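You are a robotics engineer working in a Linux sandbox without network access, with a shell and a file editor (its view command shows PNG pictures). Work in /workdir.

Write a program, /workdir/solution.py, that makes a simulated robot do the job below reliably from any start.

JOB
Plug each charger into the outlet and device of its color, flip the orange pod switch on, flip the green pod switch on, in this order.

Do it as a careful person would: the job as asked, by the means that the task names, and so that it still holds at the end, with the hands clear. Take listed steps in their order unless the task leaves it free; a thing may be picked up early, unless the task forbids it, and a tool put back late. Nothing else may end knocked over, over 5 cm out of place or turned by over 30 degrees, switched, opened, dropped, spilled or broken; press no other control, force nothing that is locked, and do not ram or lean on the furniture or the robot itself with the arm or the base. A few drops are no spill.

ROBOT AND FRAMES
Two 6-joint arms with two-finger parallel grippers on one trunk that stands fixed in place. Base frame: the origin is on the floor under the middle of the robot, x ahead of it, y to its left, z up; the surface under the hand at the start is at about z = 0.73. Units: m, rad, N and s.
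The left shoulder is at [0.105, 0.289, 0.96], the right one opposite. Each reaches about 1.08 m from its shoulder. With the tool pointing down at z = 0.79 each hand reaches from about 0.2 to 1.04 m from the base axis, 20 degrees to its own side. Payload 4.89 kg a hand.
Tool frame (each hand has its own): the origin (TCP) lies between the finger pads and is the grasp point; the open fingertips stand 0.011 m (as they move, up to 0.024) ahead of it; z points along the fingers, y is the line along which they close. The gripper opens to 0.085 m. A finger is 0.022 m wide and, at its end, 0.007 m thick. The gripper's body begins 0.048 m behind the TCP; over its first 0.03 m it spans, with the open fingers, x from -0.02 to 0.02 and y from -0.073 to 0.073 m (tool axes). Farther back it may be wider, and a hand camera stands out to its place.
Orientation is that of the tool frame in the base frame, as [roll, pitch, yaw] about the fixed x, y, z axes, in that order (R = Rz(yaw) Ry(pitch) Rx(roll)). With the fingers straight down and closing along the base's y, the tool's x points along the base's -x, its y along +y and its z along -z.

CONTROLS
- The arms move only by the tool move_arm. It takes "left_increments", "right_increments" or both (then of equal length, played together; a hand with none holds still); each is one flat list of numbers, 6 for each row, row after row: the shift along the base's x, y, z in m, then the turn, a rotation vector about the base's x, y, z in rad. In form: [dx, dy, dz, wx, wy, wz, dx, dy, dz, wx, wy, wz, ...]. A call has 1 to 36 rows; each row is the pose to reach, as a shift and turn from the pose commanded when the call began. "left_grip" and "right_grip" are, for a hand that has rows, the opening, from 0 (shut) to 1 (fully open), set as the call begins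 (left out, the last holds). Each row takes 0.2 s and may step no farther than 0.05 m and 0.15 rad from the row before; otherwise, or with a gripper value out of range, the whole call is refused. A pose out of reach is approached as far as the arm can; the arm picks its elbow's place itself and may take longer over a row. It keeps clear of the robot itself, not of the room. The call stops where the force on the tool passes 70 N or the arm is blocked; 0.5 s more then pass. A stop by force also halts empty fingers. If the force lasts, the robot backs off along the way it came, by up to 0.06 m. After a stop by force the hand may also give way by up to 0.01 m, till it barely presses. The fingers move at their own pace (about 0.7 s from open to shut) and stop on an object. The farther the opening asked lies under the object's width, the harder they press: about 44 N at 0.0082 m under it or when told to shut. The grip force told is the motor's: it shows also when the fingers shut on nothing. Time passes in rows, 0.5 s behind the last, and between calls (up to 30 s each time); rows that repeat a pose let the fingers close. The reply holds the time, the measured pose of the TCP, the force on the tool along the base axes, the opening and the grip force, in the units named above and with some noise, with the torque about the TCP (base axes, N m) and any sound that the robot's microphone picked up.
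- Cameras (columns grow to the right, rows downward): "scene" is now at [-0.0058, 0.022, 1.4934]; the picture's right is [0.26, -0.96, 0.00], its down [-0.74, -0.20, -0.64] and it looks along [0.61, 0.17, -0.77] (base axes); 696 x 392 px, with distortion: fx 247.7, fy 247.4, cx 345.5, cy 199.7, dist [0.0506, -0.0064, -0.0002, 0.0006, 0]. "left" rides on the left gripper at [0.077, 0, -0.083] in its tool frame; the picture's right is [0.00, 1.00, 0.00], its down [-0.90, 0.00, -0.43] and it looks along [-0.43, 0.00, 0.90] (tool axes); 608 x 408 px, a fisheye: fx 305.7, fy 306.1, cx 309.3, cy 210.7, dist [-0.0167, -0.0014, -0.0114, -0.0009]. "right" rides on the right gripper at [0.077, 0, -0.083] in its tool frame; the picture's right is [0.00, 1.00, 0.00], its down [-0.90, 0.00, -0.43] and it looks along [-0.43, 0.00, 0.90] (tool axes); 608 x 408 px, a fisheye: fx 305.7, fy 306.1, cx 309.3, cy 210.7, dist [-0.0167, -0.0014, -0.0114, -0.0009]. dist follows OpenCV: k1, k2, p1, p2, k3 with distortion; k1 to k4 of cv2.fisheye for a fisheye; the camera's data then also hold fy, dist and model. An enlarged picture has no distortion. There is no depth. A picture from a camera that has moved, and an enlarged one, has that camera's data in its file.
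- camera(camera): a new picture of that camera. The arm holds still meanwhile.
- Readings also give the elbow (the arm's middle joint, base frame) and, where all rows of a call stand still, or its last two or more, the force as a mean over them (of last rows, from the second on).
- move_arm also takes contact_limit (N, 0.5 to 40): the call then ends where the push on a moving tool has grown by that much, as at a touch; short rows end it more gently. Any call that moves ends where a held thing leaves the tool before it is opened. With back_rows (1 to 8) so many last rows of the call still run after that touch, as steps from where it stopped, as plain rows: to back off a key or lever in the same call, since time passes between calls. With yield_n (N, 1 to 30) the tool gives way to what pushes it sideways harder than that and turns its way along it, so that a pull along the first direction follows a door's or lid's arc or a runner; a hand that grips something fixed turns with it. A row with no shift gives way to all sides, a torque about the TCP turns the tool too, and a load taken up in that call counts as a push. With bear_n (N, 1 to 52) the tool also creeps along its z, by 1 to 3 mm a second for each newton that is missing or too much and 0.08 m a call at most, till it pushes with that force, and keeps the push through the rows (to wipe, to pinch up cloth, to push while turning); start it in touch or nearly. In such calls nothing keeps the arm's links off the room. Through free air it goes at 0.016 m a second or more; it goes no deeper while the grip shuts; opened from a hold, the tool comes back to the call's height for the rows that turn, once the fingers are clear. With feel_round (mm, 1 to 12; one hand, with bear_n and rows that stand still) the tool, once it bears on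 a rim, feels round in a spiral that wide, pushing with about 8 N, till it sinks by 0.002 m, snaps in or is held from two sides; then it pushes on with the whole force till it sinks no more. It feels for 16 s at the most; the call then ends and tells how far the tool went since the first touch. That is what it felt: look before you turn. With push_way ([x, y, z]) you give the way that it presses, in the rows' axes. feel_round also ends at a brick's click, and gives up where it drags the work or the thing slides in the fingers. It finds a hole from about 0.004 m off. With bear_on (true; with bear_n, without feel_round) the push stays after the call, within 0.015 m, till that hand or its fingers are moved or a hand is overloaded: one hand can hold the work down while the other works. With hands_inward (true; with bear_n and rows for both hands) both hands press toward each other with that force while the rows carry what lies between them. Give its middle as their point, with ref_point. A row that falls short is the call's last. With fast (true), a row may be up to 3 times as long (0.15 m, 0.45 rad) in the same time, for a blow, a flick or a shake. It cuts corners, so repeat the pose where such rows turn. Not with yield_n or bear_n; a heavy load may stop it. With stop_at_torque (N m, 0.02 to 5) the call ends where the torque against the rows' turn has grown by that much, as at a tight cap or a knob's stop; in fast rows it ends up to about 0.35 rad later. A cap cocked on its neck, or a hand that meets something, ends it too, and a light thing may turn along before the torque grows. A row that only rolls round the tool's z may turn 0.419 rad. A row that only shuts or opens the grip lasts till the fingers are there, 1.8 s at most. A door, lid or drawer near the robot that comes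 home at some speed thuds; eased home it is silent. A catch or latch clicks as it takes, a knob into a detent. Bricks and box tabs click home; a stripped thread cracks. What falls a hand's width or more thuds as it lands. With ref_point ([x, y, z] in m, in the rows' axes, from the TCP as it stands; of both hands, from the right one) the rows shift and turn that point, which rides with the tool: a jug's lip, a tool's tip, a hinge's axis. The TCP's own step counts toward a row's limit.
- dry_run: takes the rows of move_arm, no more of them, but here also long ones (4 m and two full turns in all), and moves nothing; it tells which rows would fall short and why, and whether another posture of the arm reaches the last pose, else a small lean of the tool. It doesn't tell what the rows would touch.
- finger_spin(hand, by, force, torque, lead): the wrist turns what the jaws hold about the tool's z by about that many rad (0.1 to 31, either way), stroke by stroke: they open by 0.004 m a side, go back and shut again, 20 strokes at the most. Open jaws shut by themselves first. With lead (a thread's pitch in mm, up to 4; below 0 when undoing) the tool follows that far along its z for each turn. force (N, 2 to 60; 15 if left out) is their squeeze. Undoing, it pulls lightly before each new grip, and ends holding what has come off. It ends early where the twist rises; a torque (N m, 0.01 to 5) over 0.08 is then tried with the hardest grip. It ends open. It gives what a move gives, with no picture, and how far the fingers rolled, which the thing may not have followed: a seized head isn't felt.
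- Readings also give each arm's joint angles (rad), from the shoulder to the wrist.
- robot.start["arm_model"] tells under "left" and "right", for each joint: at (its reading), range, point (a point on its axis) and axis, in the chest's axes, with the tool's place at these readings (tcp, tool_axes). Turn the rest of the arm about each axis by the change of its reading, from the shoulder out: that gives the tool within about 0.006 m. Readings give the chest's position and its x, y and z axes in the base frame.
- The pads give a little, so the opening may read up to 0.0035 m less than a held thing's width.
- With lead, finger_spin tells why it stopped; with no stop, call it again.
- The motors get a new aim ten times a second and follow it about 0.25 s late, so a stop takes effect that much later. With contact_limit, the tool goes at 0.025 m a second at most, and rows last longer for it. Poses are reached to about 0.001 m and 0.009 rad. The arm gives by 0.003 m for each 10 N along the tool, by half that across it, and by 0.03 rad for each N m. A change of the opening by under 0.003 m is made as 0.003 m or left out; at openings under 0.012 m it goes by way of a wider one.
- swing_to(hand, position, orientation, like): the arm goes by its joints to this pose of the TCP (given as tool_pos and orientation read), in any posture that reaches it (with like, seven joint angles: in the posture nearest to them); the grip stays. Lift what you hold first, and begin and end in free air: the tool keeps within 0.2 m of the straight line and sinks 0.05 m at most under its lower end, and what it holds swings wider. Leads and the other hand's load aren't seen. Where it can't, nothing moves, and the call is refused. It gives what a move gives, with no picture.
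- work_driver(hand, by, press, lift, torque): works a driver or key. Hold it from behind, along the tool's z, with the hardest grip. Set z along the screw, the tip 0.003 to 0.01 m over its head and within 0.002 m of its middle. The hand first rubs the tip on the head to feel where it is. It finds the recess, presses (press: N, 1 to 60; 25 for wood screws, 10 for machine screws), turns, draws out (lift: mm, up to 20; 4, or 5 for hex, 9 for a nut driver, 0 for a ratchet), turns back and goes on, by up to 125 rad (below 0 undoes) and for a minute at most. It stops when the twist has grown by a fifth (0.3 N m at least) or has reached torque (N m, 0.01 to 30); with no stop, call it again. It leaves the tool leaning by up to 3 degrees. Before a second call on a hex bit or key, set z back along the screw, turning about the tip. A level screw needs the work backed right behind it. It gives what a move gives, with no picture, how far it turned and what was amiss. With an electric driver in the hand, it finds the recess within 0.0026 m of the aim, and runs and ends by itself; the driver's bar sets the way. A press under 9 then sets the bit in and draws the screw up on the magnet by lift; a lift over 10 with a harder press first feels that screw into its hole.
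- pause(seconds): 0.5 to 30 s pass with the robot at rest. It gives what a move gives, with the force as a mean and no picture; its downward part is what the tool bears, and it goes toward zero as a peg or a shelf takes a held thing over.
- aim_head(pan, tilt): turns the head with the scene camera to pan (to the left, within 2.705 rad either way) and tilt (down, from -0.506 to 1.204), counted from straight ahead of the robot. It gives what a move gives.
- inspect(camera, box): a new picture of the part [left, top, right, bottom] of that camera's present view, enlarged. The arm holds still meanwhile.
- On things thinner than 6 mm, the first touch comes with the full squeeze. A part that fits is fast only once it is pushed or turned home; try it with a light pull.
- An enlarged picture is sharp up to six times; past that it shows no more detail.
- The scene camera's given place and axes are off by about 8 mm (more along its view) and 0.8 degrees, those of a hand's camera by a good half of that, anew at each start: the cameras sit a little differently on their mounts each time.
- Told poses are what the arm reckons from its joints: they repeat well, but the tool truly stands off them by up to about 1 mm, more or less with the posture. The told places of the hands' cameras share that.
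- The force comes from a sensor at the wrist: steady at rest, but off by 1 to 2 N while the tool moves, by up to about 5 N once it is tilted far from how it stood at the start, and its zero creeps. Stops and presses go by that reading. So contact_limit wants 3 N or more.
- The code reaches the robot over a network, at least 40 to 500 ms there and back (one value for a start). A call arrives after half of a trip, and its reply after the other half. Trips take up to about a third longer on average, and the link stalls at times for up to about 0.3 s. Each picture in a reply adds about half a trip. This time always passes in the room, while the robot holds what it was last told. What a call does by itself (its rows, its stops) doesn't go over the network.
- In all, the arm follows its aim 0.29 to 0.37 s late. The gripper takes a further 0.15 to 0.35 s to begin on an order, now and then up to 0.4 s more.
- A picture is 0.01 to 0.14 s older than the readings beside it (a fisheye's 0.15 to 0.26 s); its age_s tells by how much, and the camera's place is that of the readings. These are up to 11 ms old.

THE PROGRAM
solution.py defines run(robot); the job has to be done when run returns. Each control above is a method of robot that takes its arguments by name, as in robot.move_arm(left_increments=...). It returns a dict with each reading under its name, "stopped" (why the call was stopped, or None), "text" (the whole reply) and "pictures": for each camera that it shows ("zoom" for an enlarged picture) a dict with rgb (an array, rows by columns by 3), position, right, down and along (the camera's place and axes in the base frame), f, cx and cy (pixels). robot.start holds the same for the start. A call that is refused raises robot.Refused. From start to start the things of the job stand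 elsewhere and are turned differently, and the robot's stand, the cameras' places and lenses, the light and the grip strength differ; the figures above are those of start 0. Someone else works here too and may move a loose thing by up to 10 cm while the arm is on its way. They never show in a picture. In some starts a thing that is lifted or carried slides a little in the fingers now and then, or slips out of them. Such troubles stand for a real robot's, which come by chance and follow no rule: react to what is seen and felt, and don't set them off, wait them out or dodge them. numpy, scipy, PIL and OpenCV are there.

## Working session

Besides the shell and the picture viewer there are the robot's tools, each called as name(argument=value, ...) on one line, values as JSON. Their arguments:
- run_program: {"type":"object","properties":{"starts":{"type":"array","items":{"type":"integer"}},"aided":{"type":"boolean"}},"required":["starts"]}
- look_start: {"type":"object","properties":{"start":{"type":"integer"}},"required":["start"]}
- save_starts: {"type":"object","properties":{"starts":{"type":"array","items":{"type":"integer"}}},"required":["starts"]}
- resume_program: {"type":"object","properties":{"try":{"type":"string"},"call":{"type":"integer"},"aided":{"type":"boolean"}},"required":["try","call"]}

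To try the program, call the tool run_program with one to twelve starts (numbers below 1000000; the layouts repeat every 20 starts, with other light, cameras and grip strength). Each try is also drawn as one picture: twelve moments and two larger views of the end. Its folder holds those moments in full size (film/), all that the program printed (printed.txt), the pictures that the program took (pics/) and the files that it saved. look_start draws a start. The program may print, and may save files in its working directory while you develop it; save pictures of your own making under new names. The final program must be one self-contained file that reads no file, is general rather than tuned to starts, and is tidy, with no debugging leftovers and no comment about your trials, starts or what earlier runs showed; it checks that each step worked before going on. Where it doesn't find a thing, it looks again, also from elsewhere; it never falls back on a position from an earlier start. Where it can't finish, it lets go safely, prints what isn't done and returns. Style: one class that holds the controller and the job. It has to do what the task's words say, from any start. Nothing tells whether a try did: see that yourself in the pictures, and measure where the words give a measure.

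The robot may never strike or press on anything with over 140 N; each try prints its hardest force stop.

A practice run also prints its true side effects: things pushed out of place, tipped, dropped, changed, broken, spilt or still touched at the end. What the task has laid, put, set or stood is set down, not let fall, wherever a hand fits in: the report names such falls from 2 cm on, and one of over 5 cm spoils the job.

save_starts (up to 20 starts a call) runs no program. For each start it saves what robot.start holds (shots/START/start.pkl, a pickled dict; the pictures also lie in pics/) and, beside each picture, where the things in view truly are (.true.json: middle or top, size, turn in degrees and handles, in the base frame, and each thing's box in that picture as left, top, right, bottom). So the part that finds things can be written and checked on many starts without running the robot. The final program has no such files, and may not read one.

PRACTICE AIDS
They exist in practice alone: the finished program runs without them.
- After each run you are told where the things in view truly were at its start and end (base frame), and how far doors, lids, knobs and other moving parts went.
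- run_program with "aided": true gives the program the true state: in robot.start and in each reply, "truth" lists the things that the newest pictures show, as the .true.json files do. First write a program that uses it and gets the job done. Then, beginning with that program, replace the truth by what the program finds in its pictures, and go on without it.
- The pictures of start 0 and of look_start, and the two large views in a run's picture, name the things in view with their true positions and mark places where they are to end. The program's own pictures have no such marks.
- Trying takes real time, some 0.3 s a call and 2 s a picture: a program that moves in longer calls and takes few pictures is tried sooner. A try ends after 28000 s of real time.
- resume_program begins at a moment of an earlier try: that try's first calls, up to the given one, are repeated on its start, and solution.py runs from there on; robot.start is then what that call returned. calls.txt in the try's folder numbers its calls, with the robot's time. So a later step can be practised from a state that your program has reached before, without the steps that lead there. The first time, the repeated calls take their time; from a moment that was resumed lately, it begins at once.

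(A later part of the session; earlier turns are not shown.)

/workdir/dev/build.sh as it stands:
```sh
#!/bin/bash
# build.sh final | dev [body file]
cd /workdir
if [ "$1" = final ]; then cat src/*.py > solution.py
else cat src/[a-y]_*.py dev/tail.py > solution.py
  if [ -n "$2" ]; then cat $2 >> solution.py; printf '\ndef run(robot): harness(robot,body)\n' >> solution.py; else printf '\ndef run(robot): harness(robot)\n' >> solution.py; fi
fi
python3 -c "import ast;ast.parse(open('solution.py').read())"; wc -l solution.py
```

```bash
cd /workdir; cat src/h_plug.py src/i_switch.py src/z_run.py; dev/build.sh dev
```

```text
    # ------------------------------------------------------------------ plugging in

    def before_socket(self, part, gap):
        """The part's pose with its prongs' tips this far in front of the socket."""
        return self.home(part) @ self.pose([-self.SHAPES[part[1]].prongs - gap, 0, 0])

    def depth(self):
        """How far the held part's prongs are in its socket."""
        part = self.held.part
        return self.apply(np.linalg.inv(self.before_socket(part, 0)), (self.hand() @ self.held.grip)[:3, 3])[0]

    def bring(self):
        """Carries the held part to the front of its socket, around what is plugged in already."""
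        part = self.held.part
        now = self.lift()
        socket = self.sockets[part]
        start = self.apply(np.linalg.inv(socket), now[:3, 3])
        ready = self.apply(np.linalg.inv(socket), self.before_socket(part, 0.03)[:3, 3])
        lane = min(ready[0], -0.06)
        for other in self.seated:
            across = self.apply(np.linalg.inv(socket), self.sockets[other][:3, 3])[1]
            if min(start[1], 0) - 0.05 < across < max(start[1], 0) + 0.05:
                lane = min(lane, -self.corridor(other).half[0] * 2 - 0.04)
        if start[0] > lane:
            self.carry(self.pose(socket[:3, :3] @ [lane - start[0], 0, 0]) @ now)
        if lane < ready[0] - 0.01:
            self.carry(socket @ self.pose([lane, 0, start[2]]))
        self.carry(socket @ self.pose([ready[0], 0, start[2]]), hold=2)
        self.measure_grip()
        self.check_grip_serves()
        self.carry(self.raised(self.before_socket(part, self.STANDOFF), start[2]))

    def check_grip_serves(self):
        """The fingers must stay behind the part's front, cover enough of it and stand about upright."""
        half = self.SHAPES[self.held.part[1]].size / 2
        hand = np.linalg.inv(self.held.grip)
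        tips = self.apply(hand, [[0.011, 0, -self.fingertip(self.held.width)],
                                 [0.011, 0, 0.01 - self.fingertip(self.held.width)],
                                 [-0.011, 0, -self.fingertip(self.held.width)]])
        if (tips[:2, 0].max() > half[0] - 0.001 or tips[0, 0] < 0.012 - half[0] or tips[[0, 2], 2].mean() > 0.0005
                or tips[:, 2].min() < -half[2] - 0.008 or hand[2, 2] < np.cos(0.2)):
            raise RuntimeError('it has slid in the fingers')

    def line_up(self, offset):
        """Sets the prongs just in front of the socket, shifted across it by an offset."""
        target = self.before_socket(self.held.part, 0.003) @ self.pose([0, *offset])
        for _ in range(3):
            self.carry(target, hold=2)
            miss = self.apply(np.linalg.inv(target), (self.hand() @ self.held.grip)[:3, 3])
            if np.linalg.norm(miss[1:]) < 0.0004:
                return

    def push(self, way, rest, travel, limit):
        """Pushes along a way in short steps, up to a force, until something snaps. Returns whether it did."""
        start = self.hand()[:3, 3]
        for _ in range(25):
            left = travel - (self.hand()[:3, 3] - start) @ way
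            spare = limit - (rest - self.force()) @ way
            if spare < 2 or left < -0.003:
                break
            went = self.shift(way * np.clip(min(left / 2, spare / self.STIFFNESS), 0.0015, 0.003))
            if self.heard('snap') or self.heard('click'):
                return True
            if not went:
                break
        return False

    def relax(self, rest):
        """Takes the load off the hand, so that it doesn't lurch when the fingers open."""
        for _ in range(5):
            load = self.force() - rest
            if np.linalg.norm(load) < 2.5:
                return
            self.shift(0.75 * load / self.STIFFNESS, hold=1)

    def insert(self):
        """Feels for the socket with light pushes, then pushes the held part in. Returns whether it snapped."""
        part = self.held.part
        inward, prongs = self.sockets[part][:3, 0], self.SHAPES[part[1]].prongs
        for offset in self.PROBES:
            self.line_up(np.array(offset) * 0.0014)
            rest = self.force()
            self.shift(inward * (0.007 - self.depth()), step=0.002, contact_limit=8)
            self.check_held()
            snapped = self.heard('snap') or (self.depth() > 0 and self.push(inward, rest, prongs - self.depth(), 22))
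            if snapped or self.depth() > 0.0033:
                snapped = snapped or self.push(inward, rest, prongs - self.depth(), 58)
                self.relax(rest)
                self.let_go()
                return snapped
            self.shift(-inward * (0.003 + max(self.depth(), 0) + (rest - self.force()) @ inward / self.STIFFNESS))
        raise RuntimeError("the prongs don't find the socket")

    def gap_at_socket(self, part):
        """How far the part stands out of its socket, or None if it isn't in it."""
        home = self.home(part)
        prongs = self.SHAPES[part[1]].prongs
        for back, rise in ((0.01, 0.01), (0.03, 0.03)):
            self.travel(self.pose([*self.apply(home, [-back, 0, 0])[:2], self.table + self.HOVER + rise],
                                  self.yaw_of(home)), opening=0.05)
            shot = self.zoom(home[:3, 3], 0.05)
            for out in (0, prongs / 3, 2 * prongs / 3):
                pose, quality = self.fit_part(shot, *part, home @ self.pose([-out, 0, 0]),
                                              [0.004, 0.001, 0.0003, 0.03, 0.01, 0.01], (30, 15, 8, 4), 'front')
                gap = -self.apply(np.linalg.inv(home), pose[:3, 3])[0]
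                if quality > 0.7 and -0.002 < gap < prongs:
                    return gap
        return None

    def press_home(self, part, gap):
        """Takes a part that stands out of its socket by the sleeve and pushes it in from behind."""
        shape = self.SHAPES[part[1]]
        width = 2 * shape.sleeve_radius
        hand = self.home(part) @ self.pose([-gap - shape.size[0] / 2 - 0.0135, 0, self.fingertip(width) - 0.005])
        self.go(self.raised(hand, self.table + self.HOVER - hand[2, 3]), opening=width + 0.009, hold=3)
        if not self.shift(*self.way_to(hand), step=0.008, contact_limit=5):
            raise RuntimeError('the fingers met something on their way down')
        self.set_opening(width + 0.003 if part[1] == 'charger' else 0)
        rest = self.force()
        snapped = self.push(self.sockets[part][:3, 0], rest, gap + 0.0025, 58)
        self.relax(rest)
        self.set_opening(width + 0.009)
        return snapped

    def confirm(self, part, snapped):
        """Looks whether a part is fully in its socket, and presses it home if it is only partly in."""
        self.seated.discard(part)
        for pressed in range(3):
            gap = self.gap_at_socket(part)
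            if gap is None:
                raise RuntimeError("it isn't in its socket")
            if gap < 0.0023 and (snapped or pressed):
                self.seated.add(part)
                return
            snapped = self.press_home(part, gap)
        raise RuntimeError("it won't go all the way in")

    def plug_in(self, part):
        """One try at a part. It may end with the part only moved to where it is easier to take."""
        seen = self.examine(part)
        grasp = self.plan_grasp(part, seen)
        if not grasp.firm or self.blockers(part):
            self.tow(part, seen, grasp)
            return
        self.take(part, seen, grasp)
        if self.held.on_side:
            self.stand_up()
            return
        self.measure_grip()
        self.bring()
        self.confirm(part, self.insert())
        print(' '.join(part), 'is plugged in')

    def recover(self):
        """Ends a failed try with nothing in the hand."""
        if not self.held:
            return
        part = self.held.part
        try:
            if part not in self.tangled:
                if self.depth() > -0.025:
                    self.shift(-self.sockets[part][:3, 0] * (self.depth() + 0.03), step=0.008)
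                self.set_down()
        except RuntimeError as trouble:
            print(f"{' '.join(part)}: {trouble}")
        if self.held:
            self.take_back()
            self.lying = {other: seen for other, seen in self.lying.items() if other == part}

    def plug_all(self, kind):
        """Plugs in all parts of one kind, those nearest to their sockets first."""
        while left := [(colour, kind) for colour in self.COLOURS if (colour, kind) not in self.seated]:
            unseen = [part for part in left if part not in self.lying]
            if unseen:
                self.search(unseen, self.sockets[unseen[0]][:3, 3] - [0.1, 0.05, 0])
            part = min(left, key=lambda part: (bool(self.blockers(part)), -self.lying[part].pose[0, 3]))
            part = (self.blockers(part) or [part])[0]
            self.tries[part] += 1
            if self.tries[part] > self.MOST_TRIES:
                raise RuntimeError(f"the {' '.join(part)} won't go in")
            try:
                self.plug_in(part)
            except RuntimeError as trouble:
                print(f"{' '.join(part)}: {trouble}; trying again")
                self.recover()

    def connect(self):
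        """Plugs in both ends of each lead, until a last look finds all six still in."""
        while len(self.seated) < len(self.sockets):
            self.plug_all('charger')
            self.plug_all('plug')
            for part in self.sockets:
                try:
                    self.confirm(part, True)
                except RuntimeError as trouble:
                    print(f"{' '.join(part)}: {trouble} any more")
    # ------------------------------------------------------------------ the switches

    def locate_knob(self, colour):
        """The pose of a pod's knob, and whether it stands at the end of its slot nearest the plug."""
        port = self.sockets[colour, 'plug']
        top = port @ self.pose([0.025, 0, 0.010])
        for back, apart in ((0.0, 0.02), (0.015, 0.028), (-0.01, 0.015)):
            shots = self.look_from_both_sides(top, back, 0.032, apart)
            for pair in itertools.product(*(self.spot_knobs(shot, top) for shot in shots)):
                meeting, miss = self.triangulate(shots, pair)
                if miss < 0.0015 and abs(meeting[2] - top[2, 3]) < 0.01:
                    knob, quality = self.fit_knob(shots, self.pose(meeting, self.yaw_of(port)))
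                    if quality > 0.5:
                        return knob, np.mean([self.slot_ahead(shot, colour, knob) for shot in shots]) < 0.0068
        raise RuntimeError(f'the switch of the {colour} pod was not found')

    def switch_on(self, colour):
        """Slides a pod's knob toward its plug with the shut fingers."""
        for _ in range(4):
            knob, is_on = self.locate_knob(colour)
            if is_on:
                self.switched.append(colour)
                print(f'the {colour} pod is switched on')
                return
            behind = knob @ self.pose([self.KNOB[0] / 2 + 0.014, 0, self.fingertip(0) + 0.0013 - self.KNOB[2] / 2])
            self.go(self.raised(behind, 0.018), opening=0, hold=5)
            if self.shift(*self.way_to(behind), step=0.004, hold=1, contact_limit=4):
                rest = self.force()
                if self.push(-knob[:3, 0], rest, 0.009, 45):
                    self.push(-knob[:3, 0], rest, 0.003, 9)
                self.shift(knob[:3, 0] * (0.003 + np.linalg.norm(self.force() - rest) / self.STIFFNESS), hold=1)
        raise RuntimeError(f"the switch of the {colour} pod won't go on")

    # ------------------------------------------------------------------ the job

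    def withdraw(self):
        """Lets go of what is in the hand and takes the hand clear."""
        try:
            self.recover()
        except RuntimeError as trouble:
            print(trouble)
        if self.held or 0.001 < self.width() < 0.036:
            self.set_opening(self.width() + 0.009)
        self.shift([0, 0, max(self.table + 0.25 - self.hand()[2, 3], 0)], step=0.02)

    def run(self):
        try:
            self.prepare()
            self.connect()
            for colour in self.SWITCHES:
                self.switch_on(colour)
        except (RuntimeError, self.robot.Refused) as trouble:
            print(f'stopping: {trouble}')
        self.withdraw()
        undone = [f"plugging in the {' '.join(part)}" for part in self.tries if part not in self.seated]
        undone += [f'switching on the {colour} pod' for colour in self.SWITCHES if colour not in self.switched]
        print('not done: ' + ', '.join(undone) if undone else 'all steps are done')
def run(robot):
    ChargingJob(robot).run()
1387 solution.py
```

run_program(starts=[93,94,95,96,97,98,99,92], aided=true)

```text
start 93: the program ran to its end; ended at 485 s after 286 calls; force stops 0; side effects: none; picture: runs/016_start93/film.png
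truly, at the start (base frame, m): orange charger lead middle [0.664, 0.14, 0.735]; orange charger middle [0.676, 0.4, 0.747], turned -18.0 degrees; orange charger plug middle [0.68, -0.106, 0.736], turned -162.0 degrees; green charger lead middle [0.595, 0.328, 0.733]; green charger middle [0.567, 0.574, 0.747], turned -6.0 degrees; green charger plug middle [0.669, 0.103, 0.736], turned -150.0 degrees; blue charger lead middle [0.463, 0.271, 0.733]; blue charger middle [0.476, 0.507, 0.747], turned -16.0 degrees; blue charger plug middle [0.498, 0.049, 0.736], turned -160.0 degrees; yellow gear middle [0.624, -0.242, 0.752], turned -90.0 degrees; receiver module middle [0.678, -0.25, 0.755], turned -90.0 degrees; white gear middle [0.624, -0.31, 0.752], turned -90.0 degrees; battery pack middle [0.678, -0.31, 0.756], turned -90.0 degrees; drive housing middle [0.525, -0.32, 0.751], turned -90.0 degrees; red shaft gear middle [0.624, -0.378, 0.77], turned -90.0 degrees
truly, at the end (base frame, m): orange charger lead middle [0.603, 0.341, 0.745]; orange charger middle [0.697, 0.535, 0.772], turned -90.0 degrees; orange charger plug middle [0.706, 0.187, 0.776], turned -90.0 degrees; green charger lead middle [0.606, 0.28, 0.746]; green charger middle [0.698, 0.45, 0.772], turned -90.0 degrees; green charger plug middle [0.705, 0.107, 0.776], turned -91.0 degrees; blue charger lead middle [0.62, 0.179, 0.753]; blue charger middle [0.698, 0.365, 0.772], turned -90.0 degrees; blue charger plug middle [0.706, -0.01, 0.763], turned -90.0 degrees; green pod switch middle [0.748, 0.103, 0.789], slid to 0.006 (shut 0.0, open 0.006); charging chart middle [0.891, 0.256, 0.863], turned -89.0 degrees; red shaft gear middle [0.624, -0.378, 0.77], turned -90.0 degrees; receiver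 module middle [0.678, -0.25, 0.755], turned -90.0 degrees; drive housing middle [0.525, -0.32, 0.751], turned -90.0 degrees; yellow gear middle [0.624, -0.242, 0.752], turned -90.0 degrees
truly, parts that move: orange pod switch slides from 0 (shut) to 6 (open) mm: -0 at the start, -0 to 6 on the way, 6 at the end; green pod switch slides from 0 (shut) to 6 (open) mm: -0 at the start, -0 to 6 on the way, 6 at the end
seated 6 switched ['orange', 'green']

start 94: the program ran to its end; ended at 374 s after 270 calls; force stops 0; side effects: none; picture: runs/016_start94/film.png
truly, at the start (base frame, m): orange charger lead middle [0.64, 0.319, 0.733]; orange charger middle [0.673, 0.577, 0.747], turned -20.0 degrees; orange charger plug middle [0.657, 0.071, 0.736], turned -164.0 degrees; green charger lead middle [0.558, 0.284, 0.733]; green charger middle [0.581, 0.531, 0.747], turned -18.0 degrees; green charger plug middle [0.585, 0.049, 0.736], turned -162.0 degrees; blue charger lead middle [0.468, 0.159, 0.733]; blue charger middle [0.46, 0.395, 0.747], turned -10.0 degrees; blue charger plug middle [0.524, -0.059, 0.736], turned -154.0 degrees; yellow gear middle [0.624, -0.242, 0.752], turned -90.0 degrees; receiver module middle [0.678, -0.25, 0.755], turned -90.0 degrees; white gear middle [0.624, -0.31, 0.752], turned -90.0 degrees; battery pack middle [0.678, -0.31, 0.756], turned -90.0 degrees; drive housing middle [0.525, -0.32, 0.751], turned -90.0 degrees; red shaft gear middle [0.624, -0.378, 0.77], turned -90.0 degrees
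truly, at the end (base frame, m): orange charger lead middle [0.603, 0.362, 0.744]; orange charger middle [0.698, 0.535, 0.772], turned -90.0 degrees; orange charger plug middle [0.706, 0.186, 0.776], turned -90.0 degrees; green charger lead middle [0.605, 0.279, 0.745]; green charger middle [0.698, 0.45, 0.772], turned -90.0 degrees; green charger plug middle [0.707, 0.106, 0.776], turned -90.0 degrees; blue charger lead middle [0.62, 0.179, 0.751]; blue charger middle [0.698, 0.365, 0.772], turned -90.0 degrees; blue charger plug middle [0.706, -0.01, 0.763], turned -90.0 degrees; green pod switch middle [0.748, 0.102, 0.789], slid to 0.006 (shut 0.0, open 0.006); charging chart middle [0.897, 0.267, 0.863], turned -90.0 degrees; red shaft gear middle [0.624, -0.378, 0.77], turned -90.0 degrees; receiver module middle [0.678, -0.25, 0.755], turned -90.0 degrees; drive housing middle [0.525, -0.32, 0.751], turned -90.0 degrees
truly, parts that move: orange pod switch slides from 0 (shut) to 6 (open) mm: -0 at the start, -0 to 6 on the way, 6 at the end; green pod switch slides from 0 (shut) to 6 (open) mm: -0 at the start, -0 to 6 on the way, 6 at the end
seated 6 switched ['orange', 'green']

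start 95: the program ran to its end; ended at 1718 s after 1148 calls; force stops 0; side effects: none; picture: runs/016_start95/film.png
truly, at the start (base frame, m): orange charger lead middle [0.654, 0.172, 0.734]; orange charger middle [0.693, 0.428, 0.747], turned -25.0 degrees; orange charger plug middle [0.635, -0.075, 0.736], turned -169.0 degrees; green charger lead middle [0.647, 0.281, 0.733]; green charger middle [0.698, 0.524, 0.747], turned -24.0 degrees; green charger plug middle [0.646, 0.044, 0.736], turned -168.0 degrees; blue charger lead middle [0.516, 0.276, 0.733]; blue charger middle [0.542, 0.511, 0.747], turned -19.0 degrees; blue charger plug middle [0.541, 0.053, 0.736], turned -163.0 degrees; yellow gear middle [0.674, -0.242, 0.752], turned -90.0 degrees; receiver module middle [0.728, -0.25, 0.755], turned -90.0 degrees; white gear middle [0.674, -0.31, 0.752], turned -90.0 degrees; drive housing middle [0.575, -0.32, 0.751], turned -90.0 degrees; battery pack middle [0.728, -0.31, 0.756], turned -90.0 degrees
truly, at the end (base frame, m): orange charger lead middle [0.647, 0.366, 0.746]; orange charger middle [0.748, 0.535, 0.772], turned -90.0 degrees; orange charger plug middle [0.754, 0.187, 0.777], turned -94.0 degrees; green charger lead middle [0.654, 0.267, 0.746]; green charger middle [0.748, 0.449, 0.772], turned -89.0 degrees; green charger plug middle [0.754, 0.107, 0.776], turned -93.0 degrees; blue charger lead middle [0.566, 0.254, 0.738]; blue charger middle [0.748, 0.365, 0.772], turned -90.0 degrees; blue charger plug middle [0.541, 0.052, 0.736], turned -158.0 degrees
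truly, parts that move: red mailer right inner wall turns from 90 (shut) to 0 (open) degrees: 0 at the start, 0 to 0 on the way, 0 at the end; orange pod switch slides from 0 (shut) to 6 (open) mm: -0 at the start, -0 to -0 on the way, -0 at the end; green pod switch slides from 0 (shut) to 6 (open) mm: -0 at the start, -0 to -0 on the way, -0 at the end
orange charger: it was held back on the way; trying again
orange charger: it was held back on the way; trying again
orange plug: it isn't in its socket; trying again
orange plug: the orange plug can't be made out from close by; trying again
orange plug: the orange plug can't be made out from close by; trying again
orange plug: the fingers met something on their way down; trying again
orange plug: the orange plug can't be made out from close by; trying again
orange plug: a pose is out of reach; trying again
orange plug: a pose is out of reach; trying again
green plug: it isn't in its socket; trying again
green plug: a pose is out of reach; trying again
stopping: a pose is out of reach
not done: plugging in the orange plug, plugging in the green plug, plugging in the blue plug, switching on the orange pod, switching on the green pod
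seated 3 switched []

start 96: the program ran to its end; ended at 413 s after 286 calls; force stops 0; side effects: none; picture: runs/016_start96/film.png
truly, at the start (base frame, m): orange charger lead middle [0.673, 0.285, 0.734]; orange charger middle [0.722, 0.541, 0.747], turned -23.0 degrees; orange charger plug middle [0.681, 0.036, 0.736], turned -167.0 degrees; green charger lead middle [0.663, 0.375, 0.733]; green charger middle [0.655, 0.622, 0.747], turned -10.0 degrees; green charger plug middle [0.725, 0.146, 0.736], turned -155.0 degrees; blue charger lead middle [0.503, 0.291, 0.733]; blue charger middle [0.553, 0.522, 0.747], turned -24.0 degrees; blue charger plug middle [0.505, 0.066, 0.736], turned -168.0 degrees
truly, at the end (base frame, m): orange charger lead middle [0.654, 0.411, 0.746]; orange charger middle [0.748, 0.585, 0.772], turned -90.0 degrees; orange charger plug middle [0.756, 0.236, 0.776], turned -90.0 degrees; green charger lead middle [0.657, 0.331, 0.744]; green charger middle [0.748, 0.5, 0.772], turned -90.0 degrees; green charger plug middle [0.756, 0.156, 0.776], turned -91.0 degrees; blue charger lead middle [0.67, 0.229, 0.751]; blue charger middle [0.748, 0.415, 0.772], turned -90.0 degrees; blue charger plug middle [0.755, 0.04, 0.763], turned -91.0 degrees; green pod switch middle [0.798, 0.152, 0.789], slid to 0.006 (shut 0.0, open 0.006); charging chart middle [0.949, 0.335, 0.863], turned -88.0 degrees; receiver module middle [0.728, -0.2, 0.755], turned -90.0 degrees
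truly, parts that move: red mailer right front ear turns from 90 (shut) to 0 (open) degrees: -0 at the start, -0 to -0 on the way, -0 at the end; red mailer right inner wall turns from 90 (shut) to 0 (open) degrees: 0 at the start, 0 to 0 on the way, 0 at the end; orange pod switch slides from 0 (shut) to 6 (open) mm: -0 at the start, -0 to 6 on the way, 6 at the end; green pod switch slides from 0 (shut) to 6 (open) mm: -0 at the start, -0 to 6 on the way, 6 at the end
seated 6 switched ['orange', 'green']

start 97: the program ran to its end; ended at 495 s after 342 calls; force stops 0; side effects: none; picture: runs/016_start97/film.png
truly, at the start (base frame, m): orange charger lead middle [0.644, 0.201, 0.733]; orange charger middle [0.65, 0.461, 0.747], turned -14.0 degrees; orange charger plug middle [0.687, -0.044, 0.736], turned -158.0 degrees; green charger lead middle [0.557, 0.25, 0.733]; green charger middle [0.58, 0.497, 0.747], turned -18.0 degrees; green charger plug middle [0.583, 0.015, 0.736], turned -162.0 degrees; blue charger lead middle [0.43, 0.231, 0.733]; blue charger middle [0.507, 0.455, 0.747], turned -31.0 degrees; blue charger plug middle [0.405, 0.008, 0.736], turned -175.0 degrees; yellow gear middle [0.624, -0.242, 0.752], turned -90.0 degrees; receiver module middle [0.678, -0.25, 0.755], turned -90.0 degrees; white gear middle [0.624, -0.31, 0.752], turned -90.0 degrees; battery pack middle [0.678, -0.31, 0.756], turned -90.0 degrees; charging chart middle [0.893, 0.254, 0.863], turned -89.0 degrees; drive housing middle [0.525, -0.32, 0.751], turned -90.0 degrees; red shaft gear middle [0.624, -0.378, 0.77], turned -90.0 degrees
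truly, at the end (base frame, m): orange charger lead middle [0.624, 0.354, 0.765]; orange charger middle [0.697, 0.535, 0.772], turned -90.0 degrees; orange charger plug middle [0.705, 0.186, 0.776], turned -90.0 degrees; green charger lead middle [0.608, 0.278, 0.746]; green charger middle [0.698, 0.45, 0.772], turned -90.0 degrees; green charger plug middle [0.705, 0.106, 0.776], turned -90.0 degrees; blue charger lead middle [0.62, 0.181, 0.745]; blue charger middle [0.698, 0.365, 0.772], turned -90.0 degrees; blue charger plug middle [0.706, -0.01, 0.763], turned -90.0 degrees; green pod switch middle [0.748, 0.102, 0.789], slid to 0.006 (shut 0.0, open 0.006); charging chart middle [0.893, 0.254, 0.863], turned -89.0 degrees; red shaft gear middle [0.624, -0.378, 0.77], turned -90.0 degrees; receiver module middle [0.678, -0.25, 0.755], turned -90.0 degrees; drive housing middle [0.525, -0.32, 0.751], turned -90.0 degrees; yellow gear middle [0.624, -0.242, 0.752], turned -90.0 degrees
truly, parts that move: red mailer right inner wall turns from 90 (shut) to 0 (open) degrees: 0 at the start, 0 to 0 on the way, 0 at the end; orange pod switch slides from 0 (shut) to 6 (open) mm: -0 at the start, -0 to 6 on the way, 6 at the end; green pod switch slides from 0 (shut) to 6 (open) mm: -0 at the start, -0 to 6 on the way, 6 at the end
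seated 6 switched ['orange', 'green']

start 98: the program ran to its end; ended at 488 s after 346 calls; force stops 0; side effects: none; picture: runs/016_start98/film.png
truly, at the start (base frame, m): orange charger lead middle [0.651, 0.232, 0.733]; orange charger middle [0.679, 0.49, 0.747], turned -19.0 degrees; orange charger plug middle [0.673, -0.016, 0.736], turned -163.0 degrees; green charger lead middle [0.604, 0.283, 0.733]; green charger middle [0.589, 0.531, 0.747], turned -9.0 degrees; green charger plug middle [0.668, 0.055, 0.736], turned -153.0 degrees; blue charger lead middle [0.429, 0.136, 0.733]; blue charger middle [0.465, 0.37, 0.747], turned -21.0 degrees; blue charger plug middle [0.444, -0.088, 0.736], turned -165.0 degrees; yellow gear middle [0.624, -0.242, 0.752], turned -90.0 degrees; receiver module middle [0.678, -0.25, 0.755], turned -90.0 degrees; white gear middle [0.624, -0.31, 0.752], turned -90.0 degrees; battery pack middle [0.678, -0.31, 0.756], turned -90.0 degrees; drive housing middle [0.525, -0.32, 0.751], turned -90.0 degrees
truly, at the end (base frame, m): orange charger lead middle [0.635, 0.319, 0.752]; orange charger middle [0.698, 0.535, 0.772], turned -90.0 degrees; orange charger plug middle [0.705, 0.186, 0.776], turned -89.0 degrees; green charger lead middle [0.613, 0.295, 0.75]; green charger middle [0.698, 0.45, 0.772], turned -90.0 degrees; green charger plug middle [0.706, 0.106, 0.776], turned 49.0 degrees; blue charger lead middle [0.621, 0.18, 0.748]; blue charger middle [0.698, 0.365, 0.772], turned -90.0 degrees; blue charger plug middle [0.706, -0.01, 0.763], turned -90.0 degrees; green pod switch middle [0.748, 0.102, 0.789], slid to 0.006 (shut 0.0, open 0.006); charging chart middle [0.904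, 0.26, 0.863], turned -90.0 degrees; red shaft gear middle [0.624, -0.378, 0.77], turned -90.0 degrees; receiver module middle [0.678, -0.25, 0.755], turned -90.0 degrees; drive housing middle [0.525, -0.32, 0.751], turned -90.0 degrees; yellow gear middle [0.624, -0.242, 0.752], turned -90.0 degrees
truly, parts that move: red mailer right inner wall turns from 90 (shut) to 0 (open) degrees: 0 at the start, 0 to 0 on the way, 0 at the end; orange pod switch slides from 0 (shut) to 6 (open) mm: -0 at the start, -0 to 6 on the way, 6 at the end; green pod switch slides from 0 (shut) to 6 (open) mm: -0 at the start, -0 to 6 on the way, 6 at the end
seated 6 switched ['orange', 'green']

start 99: the program ran to its end; ended at 387 s after 282 calls; force stops 0; side effects: none; picture: runs/016_start99/film.png
truly, at the start (base frame, m): orange charger lead middle [0.583, 0.16, 0.734]; orange charger middle [0.644, 0.413, 0.747], turned -25.0 degrees; orange charger plug middle [0.577, -0.088, 0.736], turned -170.0 degrees; green charger lead middle [0.623, 0.303, 0.733]; green charger middle [0.623, 0.551, 0.747], turned -13.0 degrees; green charger plug middle [0.669, 0.071, 0.736], turned -157.0 degrees; blue charger lead middle [0.461, 0.147, 0.733]; blue charger middle [0.443, 0.383, 0.747], turned -8.0 degrees; blue charger plug middle [0.526, -0.068, 0.736], turned -152.0 degrees; yellow gear middle [0.624, -0.242, 0.752], turned -90.0 degrees; receiver module middle [0.678, -0.25, 0.755], turned -90.0 degrees; white gear middle [0.624, -0.31, 0.752], turned -90.0 degrees; battery pack middle [0.678, -0.31, 0.756], turned -90.0 degrees; drive housing middle [0.525, -0.32, 0.751], turned -90.0 degrees; red shaft gear middle [0.624, -0.378, 0.77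], turned -90.0 degrees; drive motor middle [0.678, -0.37, 0.755], turned -90.0 degrees
truly, at the end (base frame, m): orange charger lead middle [0.599, 0.357, 0.745]; orange charger middle [0.698, 0.535, 0.772], turned -90.0 degrees; orange charger plug middle [0.705, 0.186, 0.776], turned -90.0 degrees; green charger lead middle [0.612, 0.281, 0.744]; green charger middle [0.698, 0.45, 0.772], turned -90.0 degrees; green charger plug middle [0.706, 0.106, 0.776], turned -91.0 degrees; blue charger lead middle [0.62, 0.179, 0.751]; blue charger middle [0.698, 0.365, 0.772], turned -90.0 degrees; blue charger plug middle [0.706, -0.01, 0.763], turned -90.0 degrees; green pod switch middle [0.748, 0.102, 0.789], slid to 0.006 (shut 0.0, open 0.006); charging chart middle [0.899, 0.254, 0.863], turned -89.0 degrees; red shaft gear middle [0.624, -0.378, 0.77], turned -90.0 degrees; receiver module middle [0.678, -0.25, 0.755], turned -90.0 degrees; drive housing middle [0.525, -0.32, 0.751], turned -90.0 degrees
truly, parts that move: red mailer right inner wall turns from 90 (shut) to 0 (open) degrees: 0 at the start, 0 to 0 on the way, 0 at the end; orange pod switch slides from 0 (shut) to 6 (open) mm: -0 at the start, -0 to 6 on the way, 6 at the end; green pod switch slides from 0 (shut) to 6 (open) mm: -0 at the start, -0 to 6 on the way, 6 at the end
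seated 6 switched ['orange', 'green']

start 92: the program ran to its end; ended at 434 s after 294 calls; force stops 0; side effects: none; picture: runs/016_start92/film.png
truly, at the start (base frame, m): orange charger lead middle [0.662, 0.301, 0.733]; orange charger middle [0.712, 0.556, 0.747], turned -24.0 degrees; orange charger plug middle [0.662, 0.052, 0.736], turned -168.0 degrees; green charger lead middle [0.639, 0.431, 0.733]; green charger middle [0.715, 0.667, 0.747], turned -31.0 degrees; green charger plug middle [0.613, 0.196, 0.736], turned -175.0 degrees; blue charger lead middle [0.5, 0.284, 0.733]; blue charger middle [0.517, 0.52, 0.747], turned -16.0 degrees; blue charger plug middle [0.533, 0.062, 0.736], turned -160.0 degrees; yellow gear middle [0.674, -0.142, 0.752], turned -90.0 degrees; drive housing middle [0.575, -0.22, 0.751], turned -90.0 degrees
truly, at the end (base frame, m): orange charger lead middle [0.651, 0.458, 0.746]; orange charger middle [0.748, 0.635, 0.772], turned -90.0 degrees; orange charger plug middle [0.756, 0.286, 0.776], turned -90.0 degrees; green charger lead middle [0.655, 0.379, 0.747]; green charger middle [0.748, 0.55, 0.772], turned -90.0 degrees; green charger plug middle [0.757, 0.206, 0.776], turned -90.0 degrees; blue charger lead middle [0.667, 0.281, 0.748]; blue charger middle [0.748, 0.465, 0.771], turned -90.0 degrees; blue charger plug middle [0.756, 0.09, 0.763], turned -90.0 degrees; green pod switch middle [0.798, 0.202, 0.789], slid to 0.006 (shut 0.0, open 0.006); charging chart middle [0.955, 0.419, 0.863], turned -90.0 degrees; receiver module middle [0.728, -0.15, 0.755], turned -90.0 degrees
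truly, parts that move: orange pod switch slides from 0 (shut) to 6 (open) mm: -0 at the start, -0 to 6 on the way, 6 at the end; green pod switch slides from 0 (shut) to 6 (open) mm: -0 at the start, -0 to 6 on the way, 6 at the end
seated 6 switched ['orange', 'green']
```

```bash
cd /workdir; cat dev/lg.py; grep -n "^PRINT\|^> \(examine\|tow\|take\|confirm\|insert\|recover\|search\|press_home\|take_back\)" runs/016_start95/log.txt | cut -c1-110 | head -90
```

```text
"""lg.py run [from [to]] : compact log"""
import sys,glob,re
d=sorted(glob.glob(f'/workdir/runs/{sys.argv[1]}*'))[0]; L=open(d+'/log.txt').read().split('\n')
a=int(sys.argv[2]) if len(sys.argv)>2 else 0; b=int(sys.argv[3]) if len(sys.argv)>3 else len(L); moves=len(sys.argv)>4
truth=''
for i,l in enumerate(L):
    m=re.match(r'  #(\d+) (inspect|camera) (pic\d+) ?(.*)',l)
    if m: truth=m[4]; continue
    if not a<=i+1<=b: continue
    if l.startswith('  #'):
        if moves or 'stopped' in l or 'heard' in l:
            l=re.sub(r"\['stopped.*",'',l); l=re.sub(r"; the commanded.*",'',l); l=re.sub(r'(\.\d{3})\d{4,}',r'\1',l); print(i+1,l.replace(', ',' ').replace('left_','').replace("'",'')[:200])
        continue
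    if l.startswith('>'):
        if not re.match('> (take|plan|measure|examine|push|relax|gap|bring|find_s)',l): print(i+1,l[:40])
        continue
    if re.match('< (relax|bring|measure|find_s|examine)',l): continue
    m=re.match(r'= (fit_\w+) \((pic\d+) (\w+) (charger|plug) .*-> (.*)',l)
    if m:
        t=re.search(r'\['+m[3]+m[4][0].upper()+r' (.*?t\d+)\]',truth)
        l=f"{m[1]} {m[2]} {m[3]} {m[4]} {m[5]} {'T'+t[1] if t else ''}"
    l=re.sub(r' \{part=.*grip=',' grip=',l) if l.startswith('< take') else re.sub(r' \{part=.*','',l)
    print(i+1,l.replace(', ',' ')[:190])
68:> examine ((orange charger))
75:> tow ((orange charger) {pose=<[692.6, 425.9, 747.8] ypr[65.2, 0.0, 0.0]> quality=1 on_side=False rating=1.
83:> examine ((green charger))
91:> take ((green charger) {pose=<[695.0, 521.6, 747.8] ypr[56.6, 0.0, 0.0]> quality=0.7969 on_side=False rati
109:> insert ()
133:> confirm ((green charger) True)
140:PRINT green charger is plugged in
141:> examine ((orange charger))
151:> take ((orange charger) {pose=<[662.0, 422.7, 747.8] ypr[56.4, 0.0, 0.0]> quality=0.9141 on_side=False ra
162:PRINT orange charger: it was held back on the way; trying again
163:> recover ()
164:> take_back ()
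170:> search (((blue charger)) [0.6698, 0.3148, 0.7728])
174:> examine ((orange charger))
181:> take ((orange charger) {pose=<[663.3, 421.8, 747.8] ypr[56.8, 0.0, 0.0]> quality=0.9147 on_side=False ra
192:PRINT orange charger: it was held back on the way; trying again
193:> recover ()
194:> take_back ()
199:> search (((blue charger)) [0.6698, 0.3148, 0.7728])
203:> examine ((orange charger))
210:> tow ((orange charger) {pose=<[665.0, 421.3, 747.8] ypr[57.5, 0.0, 0.0]> quality=0.9297 on_side=False rat
218:> examine ((orange charger))
227:> take ((orange charger) {pose=<[682.3, 388.8, 747.8] ypr[56.6, 0.0, 0.0]> quality=0.9922 on_side=False ra
247:> insert ()
271:> confirm ((orange charger) True)
278:PRINT orange charger is plugged in
279:> examine ((blue charger))
286:> take ((blue charger) {pose=<[541.4, 508.5, 747.8] ypr[71.5, 0.0, 0.0]> quality=0.9147 on_side=False rati
305:> insert ()
329:> confirm ((blue charger) True)
336:PRINT blue charger is plugged in
337:> search (((orange plug) (green plug) (blue plug)) [0.6697, 0.1364, 0.7768])
340:> examine ((orange plug))
348:> take ((orange plug) {pose=<[656.3, 74.1, 736.8] ypr[-66.0, 0.0, 0.0]> quality=1 on_side=False rating=1.2
366:> insert ()
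399:> confirm ((orange plug) False)
406:> press_home ((orange plug) 0.003222)
436:> press_home ((orange plug) 0.003146)
472:PRINT orange plug: it isn't in its socket; trying again
473:> recover ()
474:> search (((orange plug)) [0.6697, 0.1364, 0.7768])
489:> examine ((orange plug))
493:> search (((orange plug)) [0.7156, 0.5328, 0.7368])
511:> search (((orange plug)) [0.7483, 0.5427, 0.7368])
529:> search (((orange plug)) [0.7444, 0.5229, 0.7368])
546:> search (((orange plug)) [0.6186, 0.4647, 0.7368])
563:> search (((orange plug)) [0.6188, 0.4127, 0.7368])
580:> search (((orange plug)) [0.6259, 0.5025, 0.7368])
598:> search (((orange plug)) [0.7473, 0.2119, 0.7368])
616:PRINT orange plug: the orange plug can't be made out from close by; trying again
617:> recover ()
618:> search (((orange plug)) [0.6697, 0.1364, 0.7768])
633:> examine ((orange plug))
636:> search (((orange plug)) [0.6611, 0.2599, 0.7368])
654:> search (((orange plug)) [0.7309, 0.1825, 0.7368])
671:> search (((orange plug)) [0.6259, 0.3005, 0.7368])
700:> search (((orange plug)) [0.7732, 0.5316, 0.7368])
721:> search (((orange plug)) [0.7495, 0.5424, 0.7368])
751:> search (((orange plug)) [0.7511, 0.5652, 0.7368])
780:PRINT orange plug: the orange plug can't be made out from close by; trying again
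781:> recover ()
782:> search (((orange plug)) [0.6697, 0.1364, 0.7768])
797:> examine ((orange plug))
801:> search (((orange plug)) [0.7069, 0.5538, 0.7368])
834:> tow ((orange plug) {pose=<[770.4, 182.4, 736.8] ypr[175.4, 0.0, 0.0]> quality=0.5345 on_side=False ratin
842:> examine ((orange plug))
850:> tow ((orange plug) {pose=<[772.9, 188.9, 736.8] ypr[174.5, 0.0, 0.0]> quality=0.5517 on_side=False ratin
853:PRINT orange plug: the fingers met something on their way down; trying again
854:> recover ()
855:> examine ((orange plug))
860:> search (((orange plug)) [0.7729, 0.1889, 0.7368])
881:> tow ((orange plug) {pose=<[771.4, 190.3, 736.8] ypr[175.1, 0.0, 0.0]> quality=0.5593 on_side=False ratin
889:> examine ((orange plug))
894:> search (((orange plug)) [0.7704, 0.1856, 0.737])
912:> search (((orange plug)) [0.7683, 0.188, 0.7368])
930:> search (((orange plug)) [0.7729, 0.1891, 0.7368])
948:> search (((orange plug)) [0.7738, 0.1868, 0.7368])
966:> search (((orange plug)) [0.7745, 0.1887, 0.7368])
983:> search (((orange plug)) [0.6379, 0.3222, 0.7368])
1000:> search (((orange plug)) [0.8133, 0.5845, 0.7368])
1030:PRINT orange plug: the orange plug can't be made out from close by; trying again
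1031:> recover ()
1032:> search (((orange plug)) [0.6697, 0.1364, 0.7768])
1059:> examine ((orange plug))
1066:> tow ((orange plug) {pose=<[770.2, 182.6, 736.8] ypr[175.6, 0.0, 0.0]> quality=0.4828 on_side=False rati
1074:> examine ((orange plug))
1079:> search (((orange plug)) [0.7703, 0.1852, 0.737])
1109:> search (((orange plug)) [0.7696, 0.156, 0.7368])
1127:> search (((orange plug)) [0.7724, 0.1937, 0.7368])
1165:PRINT orange plug: a pose is out of reach; trying again
```

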